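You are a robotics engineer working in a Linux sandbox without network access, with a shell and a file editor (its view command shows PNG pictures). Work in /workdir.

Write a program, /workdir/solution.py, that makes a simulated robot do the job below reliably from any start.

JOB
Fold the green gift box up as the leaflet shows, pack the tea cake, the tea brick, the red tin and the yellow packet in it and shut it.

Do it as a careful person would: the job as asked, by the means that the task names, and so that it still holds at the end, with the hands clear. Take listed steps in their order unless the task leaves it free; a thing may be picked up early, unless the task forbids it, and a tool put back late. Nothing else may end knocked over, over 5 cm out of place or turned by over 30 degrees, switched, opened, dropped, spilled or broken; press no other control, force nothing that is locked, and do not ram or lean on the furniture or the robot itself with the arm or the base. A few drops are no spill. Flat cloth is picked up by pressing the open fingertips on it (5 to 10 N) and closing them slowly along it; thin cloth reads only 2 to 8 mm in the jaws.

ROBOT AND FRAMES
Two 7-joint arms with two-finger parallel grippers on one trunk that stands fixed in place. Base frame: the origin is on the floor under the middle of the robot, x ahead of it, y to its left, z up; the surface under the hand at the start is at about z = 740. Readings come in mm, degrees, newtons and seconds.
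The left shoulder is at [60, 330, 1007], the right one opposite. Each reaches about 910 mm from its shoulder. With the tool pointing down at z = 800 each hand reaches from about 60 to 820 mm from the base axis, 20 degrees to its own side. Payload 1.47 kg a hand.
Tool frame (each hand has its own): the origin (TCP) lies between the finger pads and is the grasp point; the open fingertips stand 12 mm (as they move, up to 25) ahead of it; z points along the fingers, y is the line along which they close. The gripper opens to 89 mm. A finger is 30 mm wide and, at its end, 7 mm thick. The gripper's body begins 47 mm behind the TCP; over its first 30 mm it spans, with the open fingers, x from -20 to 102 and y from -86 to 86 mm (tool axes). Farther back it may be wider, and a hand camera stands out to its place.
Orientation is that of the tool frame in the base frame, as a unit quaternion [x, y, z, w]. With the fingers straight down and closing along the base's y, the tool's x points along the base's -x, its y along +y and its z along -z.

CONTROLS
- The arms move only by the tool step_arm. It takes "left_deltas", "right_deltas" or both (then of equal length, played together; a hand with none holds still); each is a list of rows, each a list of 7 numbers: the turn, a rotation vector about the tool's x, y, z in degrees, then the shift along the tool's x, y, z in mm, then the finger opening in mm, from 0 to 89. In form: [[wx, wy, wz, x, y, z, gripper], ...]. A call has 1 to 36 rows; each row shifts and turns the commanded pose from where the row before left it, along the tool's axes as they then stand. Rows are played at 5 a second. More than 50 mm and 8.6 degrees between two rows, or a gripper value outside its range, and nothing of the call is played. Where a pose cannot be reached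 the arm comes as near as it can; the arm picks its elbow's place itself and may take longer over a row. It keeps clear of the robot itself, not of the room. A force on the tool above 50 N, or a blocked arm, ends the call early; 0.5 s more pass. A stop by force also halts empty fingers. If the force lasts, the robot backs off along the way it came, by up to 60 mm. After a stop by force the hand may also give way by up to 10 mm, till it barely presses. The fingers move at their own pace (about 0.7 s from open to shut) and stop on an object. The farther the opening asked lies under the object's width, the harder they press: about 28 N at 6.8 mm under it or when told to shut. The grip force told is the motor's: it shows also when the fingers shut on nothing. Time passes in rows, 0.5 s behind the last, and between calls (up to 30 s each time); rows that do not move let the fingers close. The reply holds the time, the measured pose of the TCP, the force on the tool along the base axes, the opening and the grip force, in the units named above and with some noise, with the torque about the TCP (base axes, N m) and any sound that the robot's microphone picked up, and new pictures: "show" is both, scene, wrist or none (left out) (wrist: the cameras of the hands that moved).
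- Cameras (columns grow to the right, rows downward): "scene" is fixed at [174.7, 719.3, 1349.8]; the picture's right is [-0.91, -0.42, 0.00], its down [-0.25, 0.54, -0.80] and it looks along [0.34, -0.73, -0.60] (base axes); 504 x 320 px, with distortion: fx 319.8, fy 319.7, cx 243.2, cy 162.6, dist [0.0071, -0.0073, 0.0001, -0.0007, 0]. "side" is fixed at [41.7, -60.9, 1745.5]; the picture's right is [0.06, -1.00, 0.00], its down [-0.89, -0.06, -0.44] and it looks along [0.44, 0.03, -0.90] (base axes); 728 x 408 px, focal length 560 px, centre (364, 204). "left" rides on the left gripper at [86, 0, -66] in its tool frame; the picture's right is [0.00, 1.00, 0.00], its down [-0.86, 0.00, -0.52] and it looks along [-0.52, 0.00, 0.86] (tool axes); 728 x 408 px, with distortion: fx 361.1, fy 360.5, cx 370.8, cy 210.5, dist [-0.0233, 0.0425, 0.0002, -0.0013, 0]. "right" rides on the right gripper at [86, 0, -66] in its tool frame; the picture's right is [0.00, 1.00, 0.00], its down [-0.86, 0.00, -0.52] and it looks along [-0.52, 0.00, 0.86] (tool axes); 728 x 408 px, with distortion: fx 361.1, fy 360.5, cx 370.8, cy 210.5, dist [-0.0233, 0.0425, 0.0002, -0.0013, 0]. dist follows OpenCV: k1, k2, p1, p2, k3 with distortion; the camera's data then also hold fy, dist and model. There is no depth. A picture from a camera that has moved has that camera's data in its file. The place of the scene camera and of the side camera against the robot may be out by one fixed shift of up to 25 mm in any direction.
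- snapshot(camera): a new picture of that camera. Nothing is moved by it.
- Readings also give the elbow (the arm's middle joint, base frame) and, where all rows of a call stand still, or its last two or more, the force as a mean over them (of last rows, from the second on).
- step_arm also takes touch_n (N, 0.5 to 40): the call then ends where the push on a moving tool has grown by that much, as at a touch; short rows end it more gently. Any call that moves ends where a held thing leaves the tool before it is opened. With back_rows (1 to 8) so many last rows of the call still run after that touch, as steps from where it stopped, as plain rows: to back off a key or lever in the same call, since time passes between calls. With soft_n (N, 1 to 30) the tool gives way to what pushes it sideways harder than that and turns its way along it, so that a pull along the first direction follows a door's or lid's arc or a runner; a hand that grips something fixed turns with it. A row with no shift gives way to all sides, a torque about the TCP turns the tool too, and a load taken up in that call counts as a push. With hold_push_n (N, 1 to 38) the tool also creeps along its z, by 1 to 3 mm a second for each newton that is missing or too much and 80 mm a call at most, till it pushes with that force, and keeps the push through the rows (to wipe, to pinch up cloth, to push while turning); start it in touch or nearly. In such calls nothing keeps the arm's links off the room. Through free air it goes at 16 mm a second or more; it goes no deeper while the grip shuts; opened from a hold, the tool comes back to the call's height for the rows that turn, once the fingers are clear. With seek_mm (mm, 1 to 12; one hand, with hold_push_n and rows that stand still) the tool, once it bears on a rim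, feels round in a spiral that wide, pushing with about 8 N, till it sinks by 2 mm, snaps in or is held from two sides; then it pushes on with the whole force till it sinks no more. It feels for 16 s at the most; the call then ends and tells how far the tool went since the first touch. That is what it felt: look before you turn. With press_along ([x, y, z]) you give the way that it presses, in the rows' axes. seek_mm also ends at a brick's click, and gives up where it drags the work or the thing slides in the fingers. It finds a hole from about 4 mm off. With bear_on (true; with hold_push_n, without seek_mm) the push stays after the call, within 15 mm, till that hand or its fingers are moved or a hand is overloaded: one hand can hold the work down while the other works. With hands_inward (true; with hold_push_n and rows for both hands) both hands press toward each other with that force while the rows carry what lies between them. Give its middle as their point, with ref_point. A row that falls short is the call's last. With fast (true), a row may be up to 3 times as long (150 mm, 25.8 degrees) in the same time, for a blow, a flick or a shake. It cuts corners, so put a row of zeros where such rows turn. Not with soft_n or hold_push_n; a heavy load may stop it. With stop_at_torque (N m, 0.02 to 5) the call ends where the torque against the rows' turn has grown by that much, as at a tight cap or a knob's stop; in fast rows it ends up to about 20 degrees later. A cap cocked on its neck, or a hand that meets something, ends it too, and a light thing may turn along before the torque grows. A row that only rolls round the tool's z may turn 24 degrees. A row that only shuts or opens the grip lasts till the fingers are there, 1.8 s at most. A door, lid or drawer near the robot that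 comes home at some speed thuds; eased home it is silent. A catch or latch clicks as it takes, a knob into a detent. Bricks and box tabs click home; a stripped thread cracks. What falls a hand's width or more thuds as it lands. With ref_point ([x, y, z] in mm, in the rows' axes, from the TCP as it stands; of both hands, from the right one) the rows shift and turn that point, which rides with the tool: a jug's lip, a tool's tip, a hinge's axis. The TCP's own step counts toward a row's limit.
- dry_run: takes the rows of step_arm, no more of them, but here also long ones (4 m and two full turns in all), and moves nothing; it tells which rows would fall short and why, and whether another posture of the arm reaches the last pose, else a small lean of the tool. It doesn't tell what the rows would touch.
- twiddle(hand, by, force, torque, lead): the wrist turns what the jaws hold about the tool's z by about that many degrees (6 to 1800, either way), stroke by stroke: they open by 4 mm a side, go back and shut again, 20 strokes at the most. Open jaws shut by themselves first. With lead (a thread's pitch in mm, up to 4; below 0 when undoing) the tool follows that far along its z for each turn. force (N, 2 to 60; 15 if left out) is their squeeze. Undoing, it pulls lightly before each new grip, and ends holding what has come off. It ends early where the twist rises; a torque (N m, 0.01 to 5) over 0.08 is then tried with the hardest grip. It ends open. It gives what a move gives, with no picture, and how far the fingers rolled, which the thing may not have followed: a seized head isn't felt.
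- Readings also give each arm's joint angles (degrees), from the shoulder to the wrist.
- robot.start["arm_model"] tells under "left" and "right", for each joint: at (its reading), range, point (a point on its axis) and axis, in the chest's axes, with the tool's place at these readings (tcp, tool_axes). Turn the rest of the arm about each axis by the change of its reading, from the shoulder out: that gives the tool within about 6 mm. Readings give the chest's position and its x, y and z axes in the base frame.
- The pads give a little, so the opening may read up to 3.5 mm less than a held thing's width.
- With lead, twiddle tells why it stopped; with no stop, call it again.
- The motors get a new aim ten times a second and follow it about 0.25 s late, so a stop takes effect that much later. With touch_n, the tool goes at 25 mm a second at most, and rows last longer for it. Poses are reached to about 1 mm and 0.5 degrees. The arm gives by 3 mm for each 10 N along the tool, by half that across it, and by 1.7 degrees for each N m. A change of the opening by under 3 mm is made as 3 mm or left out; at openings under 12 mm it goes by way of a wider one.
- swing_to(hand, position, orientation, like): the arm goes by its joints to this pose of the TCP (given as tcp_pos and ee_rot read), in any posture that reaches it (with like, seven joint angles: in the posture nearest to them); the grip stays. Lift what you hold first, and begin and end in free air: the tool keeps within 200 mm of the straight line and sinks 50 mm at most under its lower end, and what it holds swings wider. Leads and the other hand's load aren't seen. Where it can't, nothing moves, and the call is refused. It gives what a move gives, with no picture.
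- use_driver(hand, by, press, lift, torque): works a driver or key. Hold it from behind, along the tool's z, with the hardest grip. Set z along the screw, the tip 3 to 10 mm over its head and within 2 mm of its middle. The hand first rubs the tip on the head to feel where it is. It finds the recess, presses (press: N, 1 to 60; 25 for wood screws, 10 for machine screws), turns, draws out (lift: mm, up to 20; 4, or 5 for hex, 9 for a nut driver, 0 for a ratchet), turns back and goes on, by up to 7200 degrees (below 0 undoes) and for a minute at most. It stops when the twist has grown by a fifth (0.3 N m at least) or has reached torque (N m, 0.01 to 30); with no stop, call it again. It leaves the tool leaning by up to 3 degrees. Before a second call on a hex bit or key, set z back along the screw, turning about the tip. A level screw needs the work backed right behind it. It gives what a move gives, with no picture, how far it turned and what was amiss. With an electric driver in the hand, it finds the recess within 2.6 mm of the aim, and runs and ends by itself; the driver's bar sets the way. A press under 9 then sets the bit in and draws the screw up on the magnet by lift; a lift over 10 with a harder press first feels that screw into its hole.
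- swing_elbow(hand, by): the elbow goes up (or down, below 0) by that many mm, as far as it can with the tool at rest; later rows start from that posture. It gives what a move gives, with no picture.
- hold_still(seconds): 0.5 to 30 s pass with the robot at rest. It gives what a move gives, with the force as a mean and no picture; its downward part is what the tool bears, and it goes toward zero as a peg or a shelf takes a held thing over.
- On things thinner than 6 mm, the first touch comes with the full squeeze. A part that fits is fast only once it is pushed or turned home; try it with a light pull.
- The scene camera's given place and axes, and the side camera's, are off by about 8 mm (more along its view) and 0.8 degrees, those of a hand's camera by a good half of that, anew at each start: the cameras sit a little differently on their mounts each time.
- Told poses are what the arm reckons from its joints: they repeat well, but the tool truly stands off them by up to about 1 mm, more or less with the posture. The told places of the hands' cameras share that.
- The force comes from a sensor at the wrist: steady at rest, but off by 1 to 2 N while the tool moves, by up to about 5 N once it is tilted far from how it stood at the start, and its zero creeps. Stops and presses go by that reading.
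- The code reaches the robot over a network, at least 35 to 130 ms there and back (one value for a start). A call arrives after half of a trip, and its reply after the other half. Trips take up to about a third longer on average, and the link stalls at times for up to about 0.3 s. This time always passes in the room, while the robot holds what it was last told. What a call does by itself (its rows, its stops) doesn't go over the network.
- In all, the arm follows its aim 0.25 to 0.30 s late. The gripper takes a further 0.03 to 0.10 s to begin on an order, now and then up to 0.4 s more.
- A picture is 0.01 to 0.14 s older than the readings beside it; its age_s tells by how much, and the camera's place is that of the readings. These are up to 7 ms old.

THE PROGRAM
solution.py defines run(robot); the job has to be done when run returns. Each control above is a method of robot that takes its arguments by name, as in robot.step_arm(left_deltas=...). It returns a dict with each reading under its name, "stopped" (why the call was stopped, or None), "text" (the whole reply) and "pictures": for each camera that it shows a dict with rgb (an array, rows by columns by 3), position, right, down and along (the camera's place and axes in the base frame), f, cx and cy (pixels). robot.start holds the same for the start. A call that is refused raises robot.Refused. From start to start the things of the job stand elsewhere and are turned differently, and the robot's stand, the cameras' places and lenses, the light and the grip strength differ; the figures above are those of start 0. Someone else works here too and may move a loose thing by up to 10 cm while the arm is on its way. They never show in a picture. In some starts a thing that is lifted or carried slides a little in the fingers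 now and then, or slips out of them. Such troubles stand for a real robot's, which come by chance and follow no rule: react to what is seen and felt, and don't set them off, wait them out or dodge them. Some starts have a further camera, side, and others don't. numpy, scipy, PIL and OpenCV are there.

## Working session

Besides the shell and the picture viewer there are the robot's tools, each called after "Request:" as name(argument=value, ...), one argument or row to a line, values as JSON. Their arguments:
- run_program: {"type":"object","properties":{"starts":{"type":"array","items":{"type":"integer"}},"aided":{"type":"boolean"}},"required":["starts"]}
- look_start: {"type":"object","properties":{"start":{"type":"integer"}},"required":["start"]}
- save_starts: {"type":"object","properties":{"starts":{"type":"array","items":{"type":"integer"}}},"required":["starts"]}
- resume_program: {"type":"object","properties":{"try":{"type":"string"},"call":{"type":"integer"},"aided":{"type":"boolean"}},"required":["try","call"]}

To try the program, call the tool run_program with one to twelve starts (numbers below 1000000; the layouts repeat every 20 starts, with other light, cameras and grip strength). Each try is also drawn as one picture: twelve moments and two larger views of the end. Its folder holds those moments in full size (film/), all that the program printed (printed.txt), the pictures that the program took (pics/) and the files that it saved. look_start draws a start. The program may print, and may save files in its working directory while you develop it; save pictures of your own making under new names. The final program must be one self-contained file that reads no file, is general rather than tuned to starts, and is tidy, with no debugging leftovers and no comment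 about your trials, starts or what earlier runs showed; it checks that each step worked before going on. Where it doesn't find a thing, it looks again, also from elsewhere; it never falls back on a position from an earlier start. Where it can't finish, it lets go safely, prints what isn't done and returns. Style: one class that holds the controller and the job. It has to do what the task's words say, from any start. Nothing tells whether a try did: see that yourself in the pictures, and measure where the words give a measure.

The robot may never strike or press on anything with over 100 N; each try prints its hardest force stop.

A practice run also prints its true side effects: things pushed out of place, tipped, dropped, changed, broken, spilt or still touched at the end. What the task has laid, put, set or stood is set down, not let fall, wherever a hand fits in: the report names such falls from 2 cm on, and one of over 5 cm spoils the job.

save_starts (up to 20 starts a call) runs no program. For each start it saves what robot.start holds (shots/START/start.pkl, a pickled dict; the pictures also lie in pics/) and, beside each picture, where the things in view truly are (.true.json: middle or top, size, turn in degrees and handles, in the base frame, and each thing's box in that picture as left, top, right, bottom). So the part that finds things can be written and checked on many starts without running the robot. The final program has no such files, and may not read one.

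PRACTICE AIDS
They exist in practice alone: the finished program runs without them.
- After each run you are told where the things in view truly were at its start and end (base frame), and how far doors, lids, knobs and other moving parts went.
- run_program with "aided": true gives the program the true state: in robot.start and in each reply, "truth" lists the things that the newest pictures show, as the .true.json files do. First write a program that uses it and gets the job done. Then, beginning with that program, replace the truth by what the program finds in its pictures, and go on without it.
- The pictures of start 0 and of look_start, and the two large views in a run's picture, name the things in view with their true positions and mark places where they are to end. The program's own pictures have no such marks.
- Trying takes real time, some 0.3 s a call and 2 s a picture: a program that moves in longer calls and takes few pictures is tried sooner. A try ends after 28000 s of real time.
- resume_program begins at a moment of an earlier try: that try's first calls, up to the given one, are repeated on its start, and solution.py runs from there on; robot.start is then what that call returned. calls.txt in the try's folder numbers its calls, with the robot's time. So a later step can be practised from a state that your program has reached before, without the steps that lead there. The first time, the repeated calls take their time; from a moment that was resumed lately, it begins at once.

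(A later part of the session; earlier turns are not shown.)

Request:
run_program(
  starts=[120,122,124,126,128,131,132,134,135,136,138,139],
  aided=true,
)

```text
start 120: the program ran to its end; ended at 1702 s after 759 calls; force stops 0; side effects: none; picture: runs/077_start120/film.png
truly, at the start (base frame, mm): green gift box middle [443.0, 84.0, 741.0], turned -177.0 degrees; tea cake middle [552.0, 333.0, 750.0], turned -88.0 degrees; green gift box inside top [444.0, 83.0, 743.0], turned -177.0 degrees; tea brick middle [517.0, -395.0, 749.0], turned 95.0 degrees; red tin middle [378.0, 382.0, 750.0], turned 154.0 degrees; yellow packet middle [354.0, -461.0, 750.0], turned 141.0 degrees; green gift box lid flap middle [458.0, -216.0, 741.0], turned to 0.0 degrees (shut 90.0, open 0.0); green gift box lid middle [453.0, -121.0, 741.0], turned to 0.0 degrees (shut 90.0, open 0.0); green gift box front wall middle [438.0, 189.0, 741.0], turned to -0.0 degrees (shut 90.0, open 0.0); green gift box right lid wing middle [354.0, -129.0, 741.0], turned to 0.0 degrees (shut 90.0, open 0.0); green gift box wall top middle [437.0, 216.0, 741.0], turned to -0.0 degrees (shut 90.0, open 0.0); green gift box inner wall middle [436.0, 243.0, 741.0], turned to 0.0 degrees (shut 90.0, open 0.0); green gift box right front ear middle [328.0, 186.0, 741.0], turned to -0.0 degrees (shut 90.0, open 0.0); green gift box left lid wing middle [554.0, -119.0, 741.0], turned to 0.0 degrees (shut 90.0, open 0.0); green gift box left front ear middle [548.0, 197.0, 741.0], turned to -0.0 degrees (shut 90.0, open 0.0); green gift box back wall middle [449.0, -21.0, 741.0], turned to -0.0 degrees (shut 90.0, open 0.0)
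truly, at the end (base frame, mm): green gift box middle [458.0, 78.0, 741.0], turned 172.0 degrees; tea cake middle [498.0, 107.0, 753.0], turned -68.0 degrees; green gift box inside top [457.0, 77.0, 743.0], turned 172.0 degrees; tea brick middle [423.0, 117.0, 752.0], turned 82.0 degrees; red tin middle [487.0, 38.0, 753.0], turned -34.0 degrees; yellow packet middle [415.0, 44.0, 753.0], turned -7.0 degrees; green gift box lid flap middle [434.0, -94.0, 918.0], turned to 83.3 degrees (shut 90.0, open 0.0); green gift box wall top middle [468.0, 156.0, 789.0], turned to 81.9 degrees (shut 90.0, open 0.0); green gift box right front ear middle [411.0, 164.0, 766.0], turned to 89.6 degrees (shut 90.0, open 0.0); green gift box front wall middle [468.0, 160.0, 765.0], turned to 89.4 degrees (shut 90.0, open 0.0); green gift box inner wall middle [467.0, 152.0, 766.0], turned to 97.1 degrees (shut 90.0, open 0.0); green gift box lid middle [437.0, -74.0, 840.0], turned to 19.5 degrees (shut 90.0, open 0.0); green gift box left lid wing middle [525.0, -71.0, 851.0], turned to 76.2 degrees (shut 90.0, open 0.0); green gift box right lid wing middle [353.0, -48.0, 851.0], turned to 75.8 degrees (shut 90.0, open 0.0); green gift box right side middle [371.0, 90.0, 765.0], turned to 88.8 degrees (shut 90.0, open 0.0); green gift box left side middle [544.0, 67.0, 765.0], turned to 88.8 degrees (shut 90.0, open 0.0)
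truly, parts that move: green gift box lid flap turns from 90 (shut) to 0 (open) degrees: 0 at the start, 0 to 141.3 on the way, 83.3 at the end; green gift box lid turns from 90 (shut) to 0 (open) degrees: 0 at the start, -0.6 to 42 on the way, 19.5 at the end; green gift box front wall turns from 90 (shut) to 0 (open) degrees: -0 at the start, -0.1 to 90.5 on the way, 89.4 at the end; green gift box right lid wing turns from 90 (shut) to 0 (open) degrees: 0 at the start, 0 to 134.8 on the way, 75.8 at the end; green gift box wall top turns from 90 (shut) to 0 (open) degrees: -0 at the start, -0.1 to 98.2 on the way, 81.9 at the end; green gift box inner wall turns from 90 (shut) to 0 (open) degrees: 0 at the start, 0 to 100.4 on the way, 97.1 at the end; green gift box right front ear turns from 90 (shut) to 0 (open) degrees: -0 at the start, -53.7 to 154.6 on the way, 89.6 at the end; green gift box left lid wing turns from 90 (shut) to 0 (open) degrees: 0 at the start, 0 to 135.7 on the way, 76.2 at the end
/90 lfe=90/90 rbe=93/92 lbe=93/92 rw=76/77 lw=78/77
== shut the lid t=1492 cpu=234
pair 19 ('left', 14, 16, 62, 0, 0, 0)
  hover mis 0.003 vs truth -0.0 0.5 0.3 vs last 0.6 0.3 -0.2
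  press l [  1.7 -82.3  48.3] F[ 1.5 -1.8 20.2] g37.6 box 457 80 741 172 0
  hover mis 0.014 vs truth 1.2 1.1 0.0 vs last 1.8 0.9 -0.4
  spread r [-58.6  34.6  36.2] F[ 0.2 -0.1  0.1] g0.0 ls=89 box 457 79 741 172 0
  look mis 0.007 vs truth 0.2 0.9 0.1 vs last 0.8 -0.3 -0.3 front=90/89 top=87/82 inner=93/98 back=40/42 lid=20/19 tuck=82/83 rs=90/89 ls=90/89 rfe=90/90 lfe=90/91 rbe=92/92 lbe=92/92 rw=76/77 lw=80/77
pair 19 ('left', 15, 14, 67, 0, 0, 0)
  hover mis 0.003 vs truth -0.3 1.1 0.1 vs last -0.5 0.2 0.0
  press l [  3.5 -83.7  46.8] F[ 2.  -3.2 18.8] g38.3 box 457 79 741 172 0
  hover mis 0.029 vs truth 3.5 4.7 -1.9 vs last 3.3 3.9 -2.0
  shift 7.3
  caught r [ -0.9  16.5 127.6] F[1.5 3.2 2.5] g35.6 back=91 lid=42 tuck=83 rw=77 lw=77 box 457 79 743 172 1
Trouble while trying to shut the lid: the lid's wings catch on the sides.
  look mis 0.006 vs truth -0.6 0.3 0.2 vs last -0.7 -0.6 0.1 front=90/89 top=87/82 inner=93/97 back=45/91 lid=15/19 tuck=84/83 rs=90/89 ls=90/89 rfe=90/90 lfe=90/90 rbe=93/92 lbe=93/92 rw=76/76 lw=80/77
== shut the lid t=1591 cpu=246
pair 19 ('left', 14, 16, 62, 0, 0, 0)
  hover mis 0.004 vs truth -0.2 0.6 0.1 vs last 0.4 0.3 -0.1
  press l [  1.4 -83.   48. ] F[ 1.6 -3.4 20.3] g37.6 box 457 79 741 172 0
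  hover mis 0.016 vs truth 0.9 0.5 -0.6 vs last 1.5 0.2 -0.8
  spread r [-58.2  34.2  35.9] F[-0.   0.1 -0.1] g0.0 ls=89 box 457 78 741 172 0
  look mis 0.005 vs truth 0.5 1.2 0.1 vs last 1.0 -0.1 -0.1 front=90/89 top=87/82 inner=93/97 back=39/42 lid=23/19 tuck=83/83 rs=90/89 ls=90/89 rfe=90/90 lfe=90/91 rbe=92/92 lbe=92/92 rw=76/76 lw=78/77
pair 19 ('left', 14, 14, 67, 0, 0, 0)
  hover mis 0.003 vs truth 0.1 1.0 0.1 vs last -0.4 -0.2 0.1
  press l [  2.1 -82.9  47.9] F[ 0.5 -2.7 19.6] g37.3 box 457 78 741 172 0
  hover mis 0.032 vs truth 2.5 5.4 -1.7 vs last 2.0 4.2 -1.7
  shift 7.6
  caught r [ -0.2  16.5 127.4] F[0.8 3.2 2.5] g35.3 back=91 lid=42 tuck=83 rw=76 lw=76 box 457 78 742 172 1
Trouble while trying to shut the lid: the lid's wings catch on the sides.
  look mis 0.006 vs truth -0.7 0.8 0.6 vs last -0.1 -0.4 0.5 front=90/89 top=87/82 inner=93/97 back=45/91 lid=16/20 tuck=84/83 rs=90/89 ls=90/89 rfe=90/90 lfe=90/90 rbe=93/92 lbe=93/92 rw=75/76 lw=79/76
Giving up: could not shut the lid. Not done: shut the lid.
end t=1702 cpu=262 17:12:00

start 122: the program ran to its end; ended at 1656 s after 710 calls; force stops 1, the hardest at 50 N; side effects: none; picture: runs/077_start122/film.png
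truly, at the start (base frame, mm): green gift box middle [430.0, -12.0, 741.0], turned -21.0 degrees; tea cake middle [576.0, 400.0, 750.0], turned 164.0 degrees; green gift box inside top [430.0, -11.0, 743.0], turned -21.0 degrees; tea brick middle [398.0, -319.0, 749.0], turned 10.0 degrees; red tin middle [366.0, 346.0, 750.0], turned -71.0 degrees; yellow packet middle [565.0, -194.0, 750.0], turned 84.0 degrees; green gift box front wall middle [393.0, -111.0, 741.0], turned to -0.0 degrees (shut 90.0, open 0.0); green gift box right front ear middle [495.0, -151.0, 741.0], turned to -0.0 degrees (shut 90.0, open 0.0); green gift box wall top middle [383.0, -136.0, 741.0], turned to -0.0 degrees (shut 90.0, open 0.0); green gift box inner wall middle [374.0, -161.0, 741.0], turned to 0.0 degrees (shut 90.0, open 0.0); green gift box right side middle [533.0, -51.0, 741.0], turned to 0.0 degrees (shut 90.0, open 0.0); green gift box left front ear middle [289.0, -74.0, 741.0], turned to -0.0 degrees (shut 90.0, open 0.0); green gift box left side middle [327.0, 27.0, 741.0], turned to 0.0 degrees (shut 90.0, open 0.0); green gift box right back ear middle [569.0, 47.0, 741.0], turned to 0.0 degrees (shut 90.0, open 0.0); green gift box back wall middle [467.0, 86.0, 741.0], turned to -0.0 degrees (shut 90.0, open 0.0); green gift box left lid wing middle [409.0, 218.0, 741.0], turned to 0.0 degrees (shut 90.0, open 0.0)
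truly, at the end (base frame, mm): green gift box middle [436.0, -10.0, 741.0], turned -19.0 degrees; tea cake middle [395.0, -27.0, 753.0], turned 98.0 degrees; green gift box inside top [437.0, -8.0, 743.0], turned -19.0 degrees; tea brick middle [463.0, -50.0, 752.0], turned 71.0 degrees; red tin middle [417.0, 37.0, 753.0], turned -2.0 degrees; yellow packet middle [486.0, 14.0, 753.0], turned 70.0 degrees; green gift box lid flap middle [494.0, 154.0, 918.0], turned to 84.7 degrees (shut 90.0, open 0.0); green gift box left lid wing middle [401.0, 150.0, 851.0], turned to 76.4 degrees (shut 90.0, open 0.0); green gift box lid middle [487.0, 134.0, 840.0], turned to 19.5 degrees (shut 90.0, open 0.0); green gift box right lid wing middle [564.0, 93.0, 851.0], turned to 75.6 degrees (shut 90.0, open 0.0); green gift box wall top middle [410.0, -84.0, 789.0], turned to 88.0 degrees (shut 90.0, open 0.0); green gift box front wall middle [409.0, -87.0, 765.0], turned to 89.4 degrees (shut 90.0, open 0.0); green gift box left back ear middle [405.0, 83.0, 765.0], turned to 92.7 degrees (shut 90.0, open 0.0); green gift box inner wall middle [411.0, -80.0, 766.0], turned to 91.1 degrees (shut 90.0, open 0.0); green gift box back wall middle [469.0, 84.0, 757.0], turned to 42.0 degrees (shut 90.0, open 0.0); green gift box right back ear middle [519.0, 43.0, 765.0], turned to 92.5 degrees (shut 90.0, open 0.0)
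truly, parts that move: green gift box front wall turns from 90 (shut) to 0 (open) degrees: -0 at the start, -0.2 to 90.6 on the way, 89.4 at the end; green gift box right front ear turns from 90 (shut) to 0 (open) degrees: -0 at the start, -56.9 to 152.6 on the way, 89.6 at the end; green gift box wall top turns from 90 (shut) to 0 (open) degrees: -0 at the start, -0 to 97.3 on the way, 88 at the end; green gift box inner wall turns from 90 (shut) to 0 (open) degrees: 0 at the start, 0 to 107.4 on the way, 91.1 at the end; green gift box right side turns from 90 (shut) to 0 (open) degrees: 0 at the start, 0 to 154.2 on the way, 89.1 at the end; green gift box left front ear turns from 90 (shut) to 0 (open) degrees: -0 at the start, -49.8 to 151.5 on the way, 89.6 at the end; green gift box left side turns from 90 (shut) to 0 (open) degrees: 0 at the start, 0 to 152 on the way, 89.1 at the end; green gift box right back ear turns from 90 (shut) to 0 (open) degrees: 0 at the start, -56.9 to 157.5 on the way, 92.5 at the end
e=90/90 lfe=90/90 rbe=94/92 lbe=95/93 rw=78/76 lw=77/77
== shut the lid t=1438 cpu=222
pair 18 ('right', 14, 15, 62, 0, 0, 0)
  hover mis 0.002 vs truth 0.1 1.5 -0.1 vs last 0.1 1.1 0.0
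  press r [ -1.4 -84.   47.3] F[-1.1 -2.1 18. ] g37.2 box 437 -12 741 -20 0
  hover mis 0.016 vs truth 0.2 0.6 -0.9 vs last 0.2 0.3 -0.9
  spread l [-58.1  36.   35.7] F[0.  0.2 0. ] g0.0 ls=89 box 437 -10 741 -20 0
  look mis 0.004 vs truth 1.4 0.4 0.3 vs last 1.3 2.0 0.4 front=90/89 top=87/88 inner=93/91 back=44/42 lid=17/19 tuck=84/85 rs=90/89 ls=90/89 rfe=90/90 lfe=90/90 rbe=93/92 lbe=95/93 rw=80/76 lw=75/77
pair 19 ('right', 14, 19, 67, 0, 0, 0)
  hover mis 0.002 vs truth 0.0 1.2 0.4 vs last -1.3 0.8 0.1
  press r [ -1.2 -84.3  47.7] F[-0.7 -2.  18. ] g36.7 box 437 -10 741 -20 0
  hover mis 0.031 vs truth -1.8 -1.2 0.1 vs last -3.2 -0.6 -0.2
  caught l [  1.3  17.3 125.7] F[-0.2  2.1  2.6] g35.6 back=91 lid=42 tuck=85 rw=76 lw=77 box 437 -10 741 -20 0
Trouble while trying to shut the lid: the lid's wings catch on the sides.
  look mis 0.006 vs truth 0.2 0.1 0.1 vs last -1.2 -0.3 -0.2 front=90/89 top=87/88 inner=93/91 back=44/91 lid=17/19 tuck=85/85 rs=90/89 ls=90/89 rfe=90/90 lfe=90/90 rbe=94/92 lbe=94/93 rw=78/76 lw=76/77
== shut the lid t=1538 cpu=233
pair 19 ('right', 23, 17, 30, 0, 0, 2)
  hover mis 0.006 vs truth -0.3 -0.2 -0.1 vs last -0.5 -0.4 -0.3
  press r [ -2.3 -83.6  48. ] F[-0.1 -2.7 16.8] g36.7 box 437 -10 741 -20 0
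  hover mis 0.021 vs truth -0.2 0.4 -0.7 vs last -0.4 0.3 -0.8
  spread l [-58.   54.9  35.7] F[0.1 0.  0.3] g0.0 ls=89 box 437 -8 741 -19 0
  look mis 0.005 vs truth 1.7 -0.0 -0.5 vs last 1.6 2.9 0.4 front=90/89 top=87/88 inner=93/91 back=44/42 lid=17/19 tuck=85/85 rs=90/89 ls=90/89 rfe=90/90 lfe=90/90 rbe=93/92 lbe=96/93 rw=80/76 lw=74/77
pair 19 ('right', 14, 18, 67, 0, 0, 0)
  hover mis 0.002 vs truth 0.7 1.2 -0.5 vs last -1.0 1.2 -0.0
  press r [ -1.9 -83.5  48. ] F[-0.9 -2.8 20.2] g37.6 box 437 -7 741 -19 0
  hover mis 0.030 vs truth -1.0 -0.6 -0.5 vs last -2.7 -0.6 -0.1
  caught l [  1.4  18.  125.2] F[-0.3  1.8  2.4] g35.2 back=91 lid=42 tuck=85 rw=76 lw=77 box 437 -8 741 -20 0
Trouble while trying to shut the lid: the lid's wings catch on the sides.
  look mis 0.006 vs truth 0.7 0.3 -0.4 vs last -2.1 -2.7 0.0 front=90/89 top=87/88 inner=93/91 back=44/91 lid=17/20 tuck=84/85 rs=90/89 ls=90/89 rfe=90/90 lfe=90/90 rbe=94/92 lbe=94/93 rw=77/76 lw=75/76
Giving up: could not shut the lid. Not done: shut the lid.
end t=1656 cpu=251 17:13:25

start 124: the program ran to its end; ended at 1476 s after 631 calls; force stops 0; side effects: none; picture: runs/077_start124/film.png
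truly, at the start (base frame, mm): green gift box middle [625.0, -6.0, 741.0], turned -158.0 degrees; tea cake middle [578.0, 425.0, 750.0], turned 32.0 degrees; green gift box inside top [626.0, -7.0, 743.0], turned -158.0 degrees; tea brick middle [617.0, -397.0, 749.0], turned 91.0 degrees; red tin middle [583.0, 236.0, 750.0], turned -89.0 degrees; yellow packet middle [506.0, -266.0, 750.0], turned 138.0 degrees; green gift box right lid wing middle [609.0, -236.0, 741.0], turned to 0.0 degrees (shut 90.0, open 0.0); green gift box lid middle [701.0, -197.0, 741.0], turned to 0.0 degrees (shut 90.0, open 0.0); green gift box right back ear middle [562.0, -143.0, 741.0], turned to 0.0 degrees (shut 90.0, open 0.0); green gift box back wall middle [664.0, -104.0, 741.0], turned to -0.0 degrees (shut 90.0, open 0.0); green gift box lid flap middle [736.0, -285.0, 741.0], turned to 0.0 degrees (shut 90.0, open 0.0); green gift box left lid wing middle [795.0, -163.0, 741.0], turned to 0.0 degrees (shut 90.0, open 0.0); green gift box right side middle [523.0, -46.0, 741.0], turned to 0.0 degrees (shut 90.0, open 0.0); green gift box left back ear middle [766.0, -63.0, 741.0], turned to 0.0 degrees (shut 90.0, open 0.0); green gift box inner wall middle [567.0, 142.0, 741.0], turned to 0.0 degrees (shut 90.0, open 0.0); green gift box right front ear middle [484.0, 54.0, 741.0], turned to -0.0 degrees (shut 90.0, open 0.0)
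truly, at the end (base frame, mm): green gift box inside top [525.0, 2.0, 743.0], turned -164.0 degrees; green gift box wall top middle [503.0, 79.0, 789.0], turned to 88.2 degrees (shut 90.0, open 0.0); green gift box front wall middle [502.0, 82.0, 765.0], turned to 89.4 degrees (shut 90.0, open 0.0); green gift box back wall middle [547.0, -75.0, 765.0], turned to 90.5 degrees (shut 90.0, open 0.0); green gift box right lid wing middle [445.0, -21.0, 767.0], turned to 87.7 degrees (shut 90.0, open 0.0); green gift box right side middle [441.0, -20.0, 765.0], turned to 89.4 degrees (shut 90.0, open 0.0)
truly, parts that move: green gift box right lid wing turns from 90 (shut) to 0 (open) degrees: 0 at the start, 0 to 140.9 on the way, 87.7 at the end; green gift box lid turns from 90 (shut) to 0 (open) degrees: 0 at the start, -0.9 to 92 on the way, 92 at the end; green gift box right back ear turns from 90 (shut) to 0 (open) degrees: 0 at the start, -43.3 to 156.8 on the way, 90.2 at the end; green gift box back wall turns from 90 (shut) to 0 (open) degrees: -0 at the start, -0.7 to 90.5 on the way, 90.5 at the end; green gift box lid flap turns from 90 (shut) to 0 (open) degrees: 0 at the start, 0 to 145.5 on the way, 88.4 at the end; green gift box left lid wing turns from 90 (shut) to 0 (open) degrees: 0 at the start, 0 to 139.6 on the way, 87.7 at the end; green gift box right side turns from 90 (shut) to 0 (open) degrees: 0 at the start, 0 to 150.3 on the way, 89.4 at the end; green gift box left back ear turns from 90 (shut) to 0 (open) degrees: 0 at the start, -31.4 to 155.1 on the way, 90.1 at the end
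.6 box 521 6 741 -165 0
  down r [36.2 39.   6.3] F[0.1 0.1 0.3] g49.6 box 521 6 741 -165 0
  look mis 0.003 vs truth 1.2 0.5 0.1 vs last 0.0 0.1 -0.0 front=90/89 top=87/86 inner=93/93 tuck=83/86 rs=90/90 ls=90/89 rfe=90/90 lfe=90/90 rbe=92/90 lbe=91/90 rw=82/83 lw=83/82
== lift the lid t=1280 cpu=185
pair 28 ('left', 22, 22, 97, 0, 0, 0)
  hover mis 0.004 vs truth 0.0 -0.1 -0.2 vs last -1.2 -0.6 -0.3
  press l [  2.1 -84.6  46.4] F[ 1.2 -3.3 18.2] g36.0 box 521 6 741 -165 0
  hover mis 0.008 vs truth -1.4 1.3 0.2 vs last -2.6 0.8 0.0
  pinch r [ 82.8 214.2  20.1] F[2.4 0.2 2.6] g3.1 l [  2.  -84.2  46.5] F[ 0.7 -2.6 18.1] g36.0 lid=-0 tuck=86 box 522 6 741 -165 0
  lift r [ 83.6 134.  125. ] F[ 2.6  2.4 -0.6] g3.1 l [  1.9 -83.5  46.4] F[ 0.6 -1.6 17. ] g35.6 lid=4 tuck=86 box 522 4 742 -165 1
  look mis 0.003 vs truth 1.1 -0.1 0.2 vs last 0.9 -1.6 0.0 front=90/89 top=87/86 inner=93/93 back=19/0 tuck=85/86 rs=90/90 ls=90/89 rfe=90/90 lfe=90/90 rbe=93/90 lbe=92/90 rw=82/84 lw=82/82
== shut the lid t=1336 cpu=192
pair 27 ('left', 22, 23, 62, 0, 0, 0)
  hover mis 0.003 vs truth -0.2 -0.3 -0.1 vs last -1.3 -0.1 -0.3
  press l [  2.4 -83.1  47.4] F[-0.1 -1.6 18.4] g37.2 box 522 5 741 -165 0
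  hover mis 0.007 vs truth -1.6 -0.4 0.5 vs last -2.7 -0.3 0.4
  spread r [-58.3  34.   36.4] F[-0.1  0.  -0.3] g0.0 rs=89 ls=89 box 524 4 741 -164 0
  look mis 0.003 vs truth 0.6 0.1 -0.0 vs last 1.5 -0.8 0.8 front=90/89 top=87/86 inner=93/93 back=21/20 lid=-2/-1 tuck=85/86 rs=90/89 ls=90/89 rfe=90/90 lfe=90/90 rbe=93/90 lbe=92/90 rw=82/84 lw=82/82
pair 28 ('left', 22, 22, 67, 0, 0, 0)
  hover mis 0.004 vs truth -0.0 -0.4 -0.2 vs last -0.6 -0.4 -0.2
  press l [  1.6 -83.   47.3] F[-0.3 -3.  18.4] g37.2 box 524 4 741 -164 0
  hover mis 0.023 vs truth -8.3 6.4 1.6 vs last -8.8 6.3 1.6
  shift 8.9
  push r [-1.6 -8.9 95.9] F[-0.1  1.   0.8] g36.3 back=90 lid=63 tuck=86 box 524 3 741 -164 0
  tuck r [ -1.3 -19.   73. ] F[-0.2  0.8  3. ] g36.3 l [  1.8 -83.3  47.8] F[ 1.4 -4.1 20.9] g37.2 lid=79 tuck=105 box 524 3 741 -164 0
  press r [ -2.1 -21.4  53.1] F[0.9 1.3 3.7] g36.3 lid=92 tuck=88 box 524 3 741 -164 0
  free r [ -1.5 -21.9  91.1] F[ 0.1 -0.   0.1] g36.3 lid=92 tuck=88 rw=88 lw=88 ls=89 box 524 3 741 -164 0
  look mis 0.004 vs truth 0.9 0.2 -0.3 vs last 0.4 -0.8 -0.3 front=90/89 top=87/88 inner=93/91 back=91/90 lid=94/92 tuck=88/88 rs=90/89 ls=90/89 rfe=90/90 lfe=90/90 rbe=93/90 lbe=94/90 rw=88/88 lw=88/88
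The box is folded, packed and shut.
end t=1476 cpu=209 17:06:45

start 126: the program ran to its end; ended at 1817 s after 782 calls; force stops 1, the hardest at 50 N; side effects: none; picture: runs/077_start126/film.png
truly, at the start (base frame, mm): green gift box middle [349.0, 91.0, 741.0], turned -165.0 degrees; tea cake middle [471.0, 429.0, 750.0], turned -97.0 degrees; green gift box inside top [349.0, 90.0, 743.0], turned -165.0 degrees; tea brick middle [277.0, -245.0, 749.0], turned 121.0 degrees; red tin middle [351.0, 355.0, 750.0], turned -97.0 degrees; yellow packet middle [303.0, -339.0, 750.0], turned -128.0 degrees; green gift box lid middle [403.0, -107.0, 741.0], turned to 0.0 degrees (shut 90.0, open 0.0); green gift box left lid wing middle [500.0, -84.0, 741.0], turned to 0.0 degrees (shut 90.0, open 0.0); green gift box lid flap middle [428.0, -199.0, 741.0], turned to 0.0 degrees (shut 90.0, open 0.0); green gift box back wall middle [376.0, -10.0, 741.0], turned to -0.0 degrees (shut 90.0, open 0.0); green gift box right lid wing middle [307.0, -136.0, 741.0], turned to 0.0 degrees (shut 90.0, open 0.0); green gift box left back ear middle [482.0, 19.0, 741.0], turned to 0.0 degrees (shut 90.0, open 0.0); green gift box left front ear middle [427.0, 224.0, 741.0], turned to -0.0 degrees (shut 90.0, open 0.0); green gift box right back ear middle [270.0, -39.0, 741.0], turned to 0.0 degrees (shut 90.0, open 0.0); green gift box inner wall middle [308.0, 244.0, 741.0], turned to 0.0 degrees (shut 90.0, open 0.0); green gift box wall top middle [314.0, 219.0, 741.0], turned to -0.0 degrees (shut 90.0, open 0.0)
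truly, at the end (base frame, mm): green gift box middle [440.0, 35.0, 741.0], turned -163.0 degrees; tea cake middle [468.0, 77.0, 753.0], turned 60.0 degrees; green gift box inside top [440.0, 34.0, 743.0], turned -163.0 degrees; tea brick middle [395.0, 52.0, 752.0], turned -73.0 degrees; red tin middle [487.0, 13.0, 753.0], turned 55.0 degrees; yellow packet middle [417.0, -9.0, 753.0], turned -163.0 degrees; green gift box lid flap middle [492.0, -131.0, 918.0], turned to 83.9 degrees (shut 90.0, open 0.0); green gift box right lid wing middle [399.0, -123.0, 851.0], turned to 75.9 degrees (shut 90.0, open 0.0); green gift box lid middle [486.0, -111.0, 840.0], turned to 19.4 degrees (shut 90.0, open 0.0); green gift box wall top middle [416.0, 110.0, 789.0], turned to 87.1 degrees (shut 90.0, open 0.0); green gift box front wall middle [415.0, 114.0, 765.0], turned to 89.4 degrees (shut 90.0, open 0.0); green gift box inner wall middle [417.0, 107.0, 766.0], turned to 92.0 degrees (shut 90.0, open 0.0); green gift box left lid wing middle [564.0, -72.0, 851.0], turned to 76.2 degrees (shut 90.0, open 0.0); green gift box right back ear middle [405.0, -56.0, 765.0], turned to 92.1 degrees (shut 90.0, open 0.0); green gift box back wall middle [469.0, -59.0, 757.0], turned to 41.8 degrees (shut 90.0, open 0.0); green gift box left side middle [523.0, 61.0, 765.0], turned to 89.1 degrees (shut 90.0, open 0.0)
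truly, parts that move: green gift box lid turns from 90 (shut) to 0 (open) degrees: 0 at the start, -0.9 to 41.9 on the way, 19.4 at the end; green gift box left lid wing turns from 90 (shut) to 0 (open) degrees: 0 at the start, 0 to 135.1 on the way, 76.2 at the end; green gift box lid flap turns from 90 (shut) to 0 (open) degrees: 0 at the start, 0 to 142.5 on the way, 83.9 at the end; green gift box back wall turns from 90 (shut) to 0 (open) degrees: -0 at the start, -0.9 to 90.6 on the way, 41.8 at the end; green gift box right lid wing turns from 90 (shut) to 0 (open) degrees: 0 at the start, 0 to 134.2 on the way, 75.9 at the end; green gift box left back ear turns from 90 (shut) to 0 (open) degrees: 0 at the start, -41.5 to 156 on the way, 91.5 at the end; green gift box left front ear turns from 90 (shut) to 0 (open) degrees: -0 at the start, -41.6 to 152.1 on the way, 89.6 at the end; green gift box right back ear turns from 90 (shut) to 0 (open) degrees: 0 at the start, -51.6 to 157.1 on the way, 92.1 at the end
.5 0.9 -0.3
  press l [  1.2 -82.8  47.8] F[ 0.6 -2.9 18.2] g37.2 box 436 34 741 -164 0
  hover mis 0.004 vs truth -0.3 1.0 0.8 vs last -1.3 0.8 1.0
  spread r [-58.7  54.3  36.7] F[-0.3 -0.2  0.1] g0.0 ls=89 box 439 33 741 -163 0
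  look mis 0.005 vs truth 2.2 0.1 -0.5 vs last 4.3 -1.0 0.7 front=90/89 top=87/87 inner=93/92 back=43/42 lid=18/19 tuck=83/84 rs=90/89 ls=90/89 rfe=90/90 lfe=90/90 rbe=93/92 lbe=92/92 rw=74/77 lw=79/77
pair 19 ('left', 14, 19, 67, 0, 0, 0)
  hover mis 0.003 vs truth 0.0 -0.3 -0.1 vs last -2.1 -0.4 0.4
  press l [  1.2 -83.1  48.5] F[ 0.2 -2.5 18.4] g37.2 box 439 33 741 -163 0
  hover mis 0.041 vs truth 1.2 4.1 -0.8 vs last -1.0 3.9 -1.3
  shift 6.7
  caught r [  0.2  17.7 126. ] F[-0.4  2.2  2. ] g35.7 back=91 lid=42 tuck=84 rw=76 lw=77 box 439 33 741 -163 0
Trouble while trying to shut the lid: the lid's wings catch on the sides.
CUT [] stopped in row 2 (left hand): the force on the tool passed its limit at 50 N (the readings are from after the stop); the commanded pose is now the measured one
  look mis 0.005 vs truth 1.0 0.6 -0.0 vs last -2.2 3.5 0.4 front=90/89 top=87/87 inner=93/92 back=42/91 lid=19/19 tuck=84/84 rs=90/89 ls=90/89 rfe=90/90 lfe=90/90 rbe=93/92 lbe=92/92 rw=75/76 lw=77/77
== shut the lid t=1696 cpu=269
pair 18 ('left', 14, 15, 62, 0, 0, 0)
  hover mis 0.006 vs truth 0.5 0.4 0.0 vs last -0.5 -0.3 0.0
  press l [  1.6 -83.3  48.1] F[-0.1 -3.2 18.9] g37.6 box 438 36 741 -163 0
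  hover mis 0.005 vs truth -0.0 1.4 0.8 vs last -1.0 0.8 0.8
  spread r [-58.   35.9  36. ] F[ 0.3  0.  -0.5] g0.0 ls=89 box 440 36 741 -163 0
  look mis 0.006 vs truth 1.0 -0.5 0.3 vs last 2.0 -1.1 0.3 front=90/89 top=87/87 inner=93/92 back=45/42 lid=16/19 tuck=84/84 rs=90/89 ls=90/89 rfe=90/90 lfe=90/90 rbe=93/92 lbe=92/92 rw=74/76 lw=78/77
pair 19 ('left', 14, 19, 67, 0, 0, 0)
  hover mis 0.004 vs truth -0.2 -0.6 0.4 vs last -1.2 -0.1 0.1
  press l [  0.8 -83.9  47.9] F[-0.  -4.1 19. ] g37.2 box 440 35 741 -163 0
  hover mis 0.038 vs truth -1.2 2.2 0.1 vs last -2.2 1.7 -0.2
  caught r [ -1.6  17.2 126.7] F[0.3 1.3 2. ] g35.9 back=91 lid=42 tuck=84 rw=76 lw=76 box 440 36 741 -162 0
Trouble while trying to shut the lid: the lid's wings catch on the sides.
  look mis 0.005 vs truth 0.7 0.6 0.5 vs last -0.3 0.1 0.2 front=90/89 top=87/87 inner=93/92 back=43/91 lid=18/19 tuck=85/84 rs=90/89 ls=90/89 rfe=90/90 lfe=90/90 rbe=93/92 lbe=92/92 rw=75/76 lw=76/76
Giving up: could not shut the lid. Not done: shut the lid.
end t=1816 cpu=285 17:16:11

start 128: the program ran to its end; ended at 2060 s after 942 calls; force stops 0; side effects: none; picture: runs/077_start128/film.png
truly, at the start (base frame, mm): green gift box middle [556.0, -13.0, 741.0], turned -157.0 degrees; tea cake middle [576.0, 281.0, 750.0], turned -103.0 degrees; green gift box inside top [557.0, -15.0, 743.0], turned -157.0 degrees; tea brick middle [406.0, -433.0, 749.0], turned 12.0 degrees; red tin middle [492.0, 455.0, 750.0], turned -151.0 degrees; yellow packet middle [382.0, -152.0, 750.0], turned 114.0 degrees; green gift box right back ear middle [496.0, -153.0, 741.0], turned to 0.0 degrees (shut 90.0, open 0.0); green gift box right lid wing middle [546.0, -244.0, 741.0], turned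 to 0.0 degrees (shut 90.0, open 0.0); green gift box back wall middle [598.0, -110.0, 741.0], turned to -0.0 degrees (shut 90.0, open 0.0); green gift box right side middle [455.0, -56.0, 741.0], turned to 0.0 degrees (shut 90.0, open 0.0); green gift box lid middle [637.0, -202.0, 741.0], turned to 0.0 degrees (shut 90.0, open 0.0); green gift box lid flap middle [675.0, -290.0, 741.0], turned to 0.0 degrees (shut 90.0, open 0.0); green gift box inner wall middle [494.0, 133.0, 741.0], turned to 0.0 degrees (shut 90.0, open 0.0); green gift box wall top middle [504.0, 108.0, 741.0], turned to -0.0 degrees (shut 90.0, open 0.0); green gift box right front ear middle [413.0, 42.0, 741.0], turned to -0.0 degrees (shut 90.0, open 0.0); green gift box left back ear middle [699.0, -66.0, 741.0], turned to 0.0 degrees (shut 90.0, open 0.0)
truly, at the end (base frame, mm): green gift box middle [533.0, -19.0, 741.0], turned -153.0 degrees; tea cake middle [551.0, 26.0, 753.0], turned -74.0 degrees; green gift box inside top [534.0, -21.0, 743.0], turned -153.0 degrees; tea brick middle [487.0, -12.0, 752.0], turned -63.0 degrees; red tin middle [581.0, -36.0, 753.0], turned -123.0 degrees; yellow packet middle [518.0, -71.0, 753.0], turned -153.0 degrees; green gift box right lid wing middle [520.0, -183.0, 851.0], turned to 74.6 degrees (shut 90.0, open 0.0); green gift box lid flap middle [613.0, -173.0, 917.0], turned to 87.3 degrees (shut 90.0, open 0.0); green gift box lid middle [604.0, -155.0, 840.0], turned to 19.5 degrees (shut 90.0, open 0.0); green gift box right back ear middle [515.0, -116.0, 765.0], turned to 90.6 degrees (shut 90.0, open 0.0); green gift box back wall middle [579.0, -107.0, 757.0], turned to 41.9 degrees (shut 90.0, open 0.0); green gift box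 left lid wing middle [674.0, -103.0, 851.0], turned to 74.7 degrees (shut 90.0, open 0.0); green gift box wall top middle [497.0, 50.0, 789.0], turned to 86.3 degrees (shut 90.0, open 0.0); green gift box right side middle [456.0, -59.0, 765.0], turned to 89.1 degrees (shut 90.0, open 0.0); green gift box front wall middle [495.0, 53.0, 765.0], turned to 89.4 degrees (shut 90.0, open 0.0); green gift box inner wall middle [499.0, 47.0, 766.0], turned to 92.8 degrees (shut 90.0, open 0.0)
truly, parts that move: green gift box right back ear turns from 90 (shut) to 0 (open) degrees: 0 at the start, -47.9 to 156.7 on the way, 90.6 at the end; green gift box right lid wing turns from 90 (shut) to 0 (open) degrees: 0 at the start, 0 to 132.8 on the way, 74.6 at the end; green gift box back wall turns from 90 (shut) to 0 (open) degrees: -0 at the start, -0.7 to 90.6 on the way, 41.9 at the end; green gift box right side turns from 90 (shut) to 0 (open) degrees: 0 at the start, 0 to 151.5 on the way, 89.1 at the end; green gift box lid turns from 90 (shut) to 0 (open) degrees: 0 at the start, -0.7 to 41.9 on the way, 19.5 at the end; green gift box lid flap turns from 90 (shut) to 0 (open) degrees: 0 at the start, 0 to 147.7 on the way, 87.3 at the end; green gift box inner wall turns from 90 (shut) to 0 (open) degrees: 0 at the start, 0 to 103.3 on the way, 92.8 at the end; green gift box wall top turns from 90 (shut) to 0 (open) degrees: -0 at the start, -0 to 98.1 on the way, 86.3 at the end
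=79/76
== shut the lid t=1838 cpu=263
pair 18 ('left', 14, 15, 62, 0, 0, 0)
  hover mis 0.002 vs truth -1.4 -1.2 -0.2 vs last -2.4 0.9 -0.2
  press l [  0.3 -83.7  48.5] F[ 0.8 -2.8 16.8] g36.3 box 529 -19 741 -155 0
  hover mis 0.005 vs truth 0.2 0.6 1.9 vs last -0.7 2.7 1.8
  spread r [-58.8  34.7  36.2] F[ 0.  -0.1  0.2] g0.0 ls=89 box 532 -20 741 -154 0
  look mis 0.007 vs truth 1.0 -1.4 0.1 vs last 3.1 -0.3 1.0 front=90/89 top=87/86 inner=93/93 back=47/42 lid=14/19 tuck=88/87 rs=90/89 ls=90/89 rfe=90/90 lfe=90/90 rbe=92/91 lbe=94/92 rw=73/75 lw=79/76
pair 19 ('left', 14, 22, 67, 0, 0, 0)
  hover mis 0.002 vs truth -1.4 -0.9 0.0 vs last -2.4 0.5 -0.1
  press l [  1.3 -83.1  48.5] F[ 0.6 -2.9 17.9] g37.3 box 532 -20 741 -154 0
  hover mis 0.027 vs truth 1.4 -0.3 -0.6 vs last 0.4 1.1 -0.7
  caught r [ -1.3  16.7 125.1] F[0.7 2.2 2.8] g35.6 back=91 lid=42 tuck=87 rw=75 lw=75 box 532 -20 741 -154 0
Trouble while trying to shut the lid: the lid's wings catch on the sides.
  look mis 0.005 vs truth 1.2 -1.5 0.2 vs last -0.9 -0.1 0.1 front=90/89 top=87/86 inner=93/93 back=46/91 lid=15/19 tuck=87/87 rs=90/89 ls=90/89 rfe=90/90 lfe=90/90 rbe=92/90 lbe=94/92 rw=73/75 lw=78/75
== shut the lid t=1942 cpu=280
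pair 18 ('left', 14, 15, 62, 0, 0, 0)
  hover mis 0.002 vs truth -1.7 -0.9 0.0 vs last -2.8 0.6 -0.1
  press l [  1.5 -83.7  48.3] F[ 0.2 -1.7 18.7] g37.3 box 531 -20 741 -154 0
  hover mis 0.005 vs truth 0.3 0.8 1.9 vs last -0.8 2.4 1.7
  spread r [-58.4  35.8  36.7] F[-0.2  0.1 -0.3] g0.0 ls=89 box 533 -20 741 -153 0
plan left 22 False 4
plan right 19 False 2
  look mis 0.006 vs truth 2.0 -1.7 0.1 vs last 2.9 -0.2 0.9 front=90/89 top=87/86 inner=93/93 back=45/42 lid=16/19 tuck=86/87 rs=90/89 ls=90/89 rfe=90/90 lfe=90/90 rbe=92/91 lbe=94/92 rw=72/75 lw=80/75
pair 19 ('left', 14, 22, 67, 0, 0, 0)
  hover mis 0.002 vs truth -1.0 -1.4 -0.0 vs last -3.0 0.3 -0.1
  press l [  1.9 -82.9  48.6] F[ 0.6 -2.6 18.9] g36.8 box 533 -20 741 -153 0
  hover mis 0.026 vs truth 1.3 0.1 -0.3 vs last -0.8 0.9 -0.4
  caught r [ -0.3  17.2 124.7] F[1.5 2.1 3.1] g35.6 back=91 lid=42 tuck=87 rw=75 lw=75 box 533 -20 741 -153 0
Trouble while trying to shut the lid: the lid's wings catch on the sides.
  look mis 0.005 vs truth 1.6 -1.8 0.7 vs last -0.5 1.0 0.6 front=90/89 top=87/86 inner=93/93 back=44/91 lid=17/20 tuck=86/87 rs=90/89 ls=90/89 rfe=90/90 lfe=90/90 rbe=92/91 lbe=94/92 rw=73/75 lw=78/75
Giving up: could not shut the lid. Not done: shut the lid.
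end t=2060 cpu=293 17:21:29

start 131: the program ran to its end; ended at 1760 s after 743 calls; force stops 2, the hardest at 50 N; side effects: none; picture: runs/077_start131/film.png
truly, at the start (base frame, mm): green gift box middle [640.0, 15.0, 741.0], turned -173.0 degrees; tea cake middle [526.0, 300.0, 750.0], turned 72.0 degrees; green gift box inside top [640.0, 13.0, 743.0], turned -173.0 degrees; tea brick middle [518.0, -480.0, 749.0], turned 9.0 degrees; red tin middle [731.0, 247.0, 750.0], turned 117.0 degrees; yellow packet middle [468.0, -387.0, 750.0], turned 143.0 degrees; green gift box inner wall middle [621.0, 173.0, 741.0], turned to 0.0 degrees (shut 90.0, open 0.0); green gift box wall top middle [624.0, 146.0, 741.0], turned to -0.0 degrees (shut 90.0, open 0.0); green gift box front wall middle [627.0, 120.0, 741.0], turned to -0.0 degrees (shut 90.0, open 0.0); green gift box left front ear middle [736.0, 135.0, 741.0], turned to -0.0 degrees (shut 90.0, open 0.0); green gift box right front ear middle [518.0, 108.0, 741.0], turned to -0.0 degrees (shut 90.0, open 0.0); green gift box right lid wing middle [566.0, -204.0, 741.0], turned to 0.0 degrees (shut 90.0, open 0.0); green gift box right back ear middle [544.0, -102.0, 741.0], turned to 0.0 degrees (shut 90.0, open 0.0); green gift box left side middle [749.0, 28.0, 741.0], turned to 0.0 degrees (shut 90.0, open 0.0); green gift box right side middle [531.0, 2.0, 741.0], turned to 0.0 degrees (shut 90.0, open 0.0); gift box leaflet middle [914.0, 51.0, 873.0], turned -83.0 degrees
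truly, at the end (base frame, mm): green gift box middle [556.0, 27.0, 741.0], turned -167.0 degrees; tea cake middle [585.0, 66.0, 753.0], turned 84.0 degrees; green gift box inside top [557.0, 25.0, 743.0], turned -167.0 degrees; tea brick middle [513.0, 50.0, 752.0], turned 103.0 degrees; red tin middle [600.0, 1.0, 753.0], turned 85.0 degrees; yellow packet middle [530.0, -19.0, 753.0], turned 12.0 degrees; green gift box lid flap middle [594.0, -142.0, 918.0], turned to 84.8 degrees (shut 90.0, open 0.0); green gift box right lid wing middle [505.0, -127.0, 852.0], turned to 83.5 degrees (shut 90.0, open 0.0); green gift box lid middle [590.0, -122.0, 840.0], turned to 19.7 degrees (shut 90.0, open 0.0); green gift box wall top middle [539.0, 104.0, 789.0], turned to 86.4 degrees (shut 90.0, open 0.0); green gift box front wall middle [539.0, 107.0, 765.0], turned to 89.4 degrees (shut 90.0, open 0.0); green gift box inner wall middle [540.0, 100.0, 766.0], turned to 92.7 degrees (shut 90.0, open 0.0); green gift box left lid wing middle [671.0, -90.0, 851.0], turned to 76.0 degrees (shut 90.0, open 0.0); green gift box right back ear middle [514.0, -62.0, 765.0], turned to 90.5 degrees (shut 90.0, open 0.0); green gift box back wall middle [578.0, -70.0, 757.0], turned to 42.0 degrees (shut 90.0, open 0.0)
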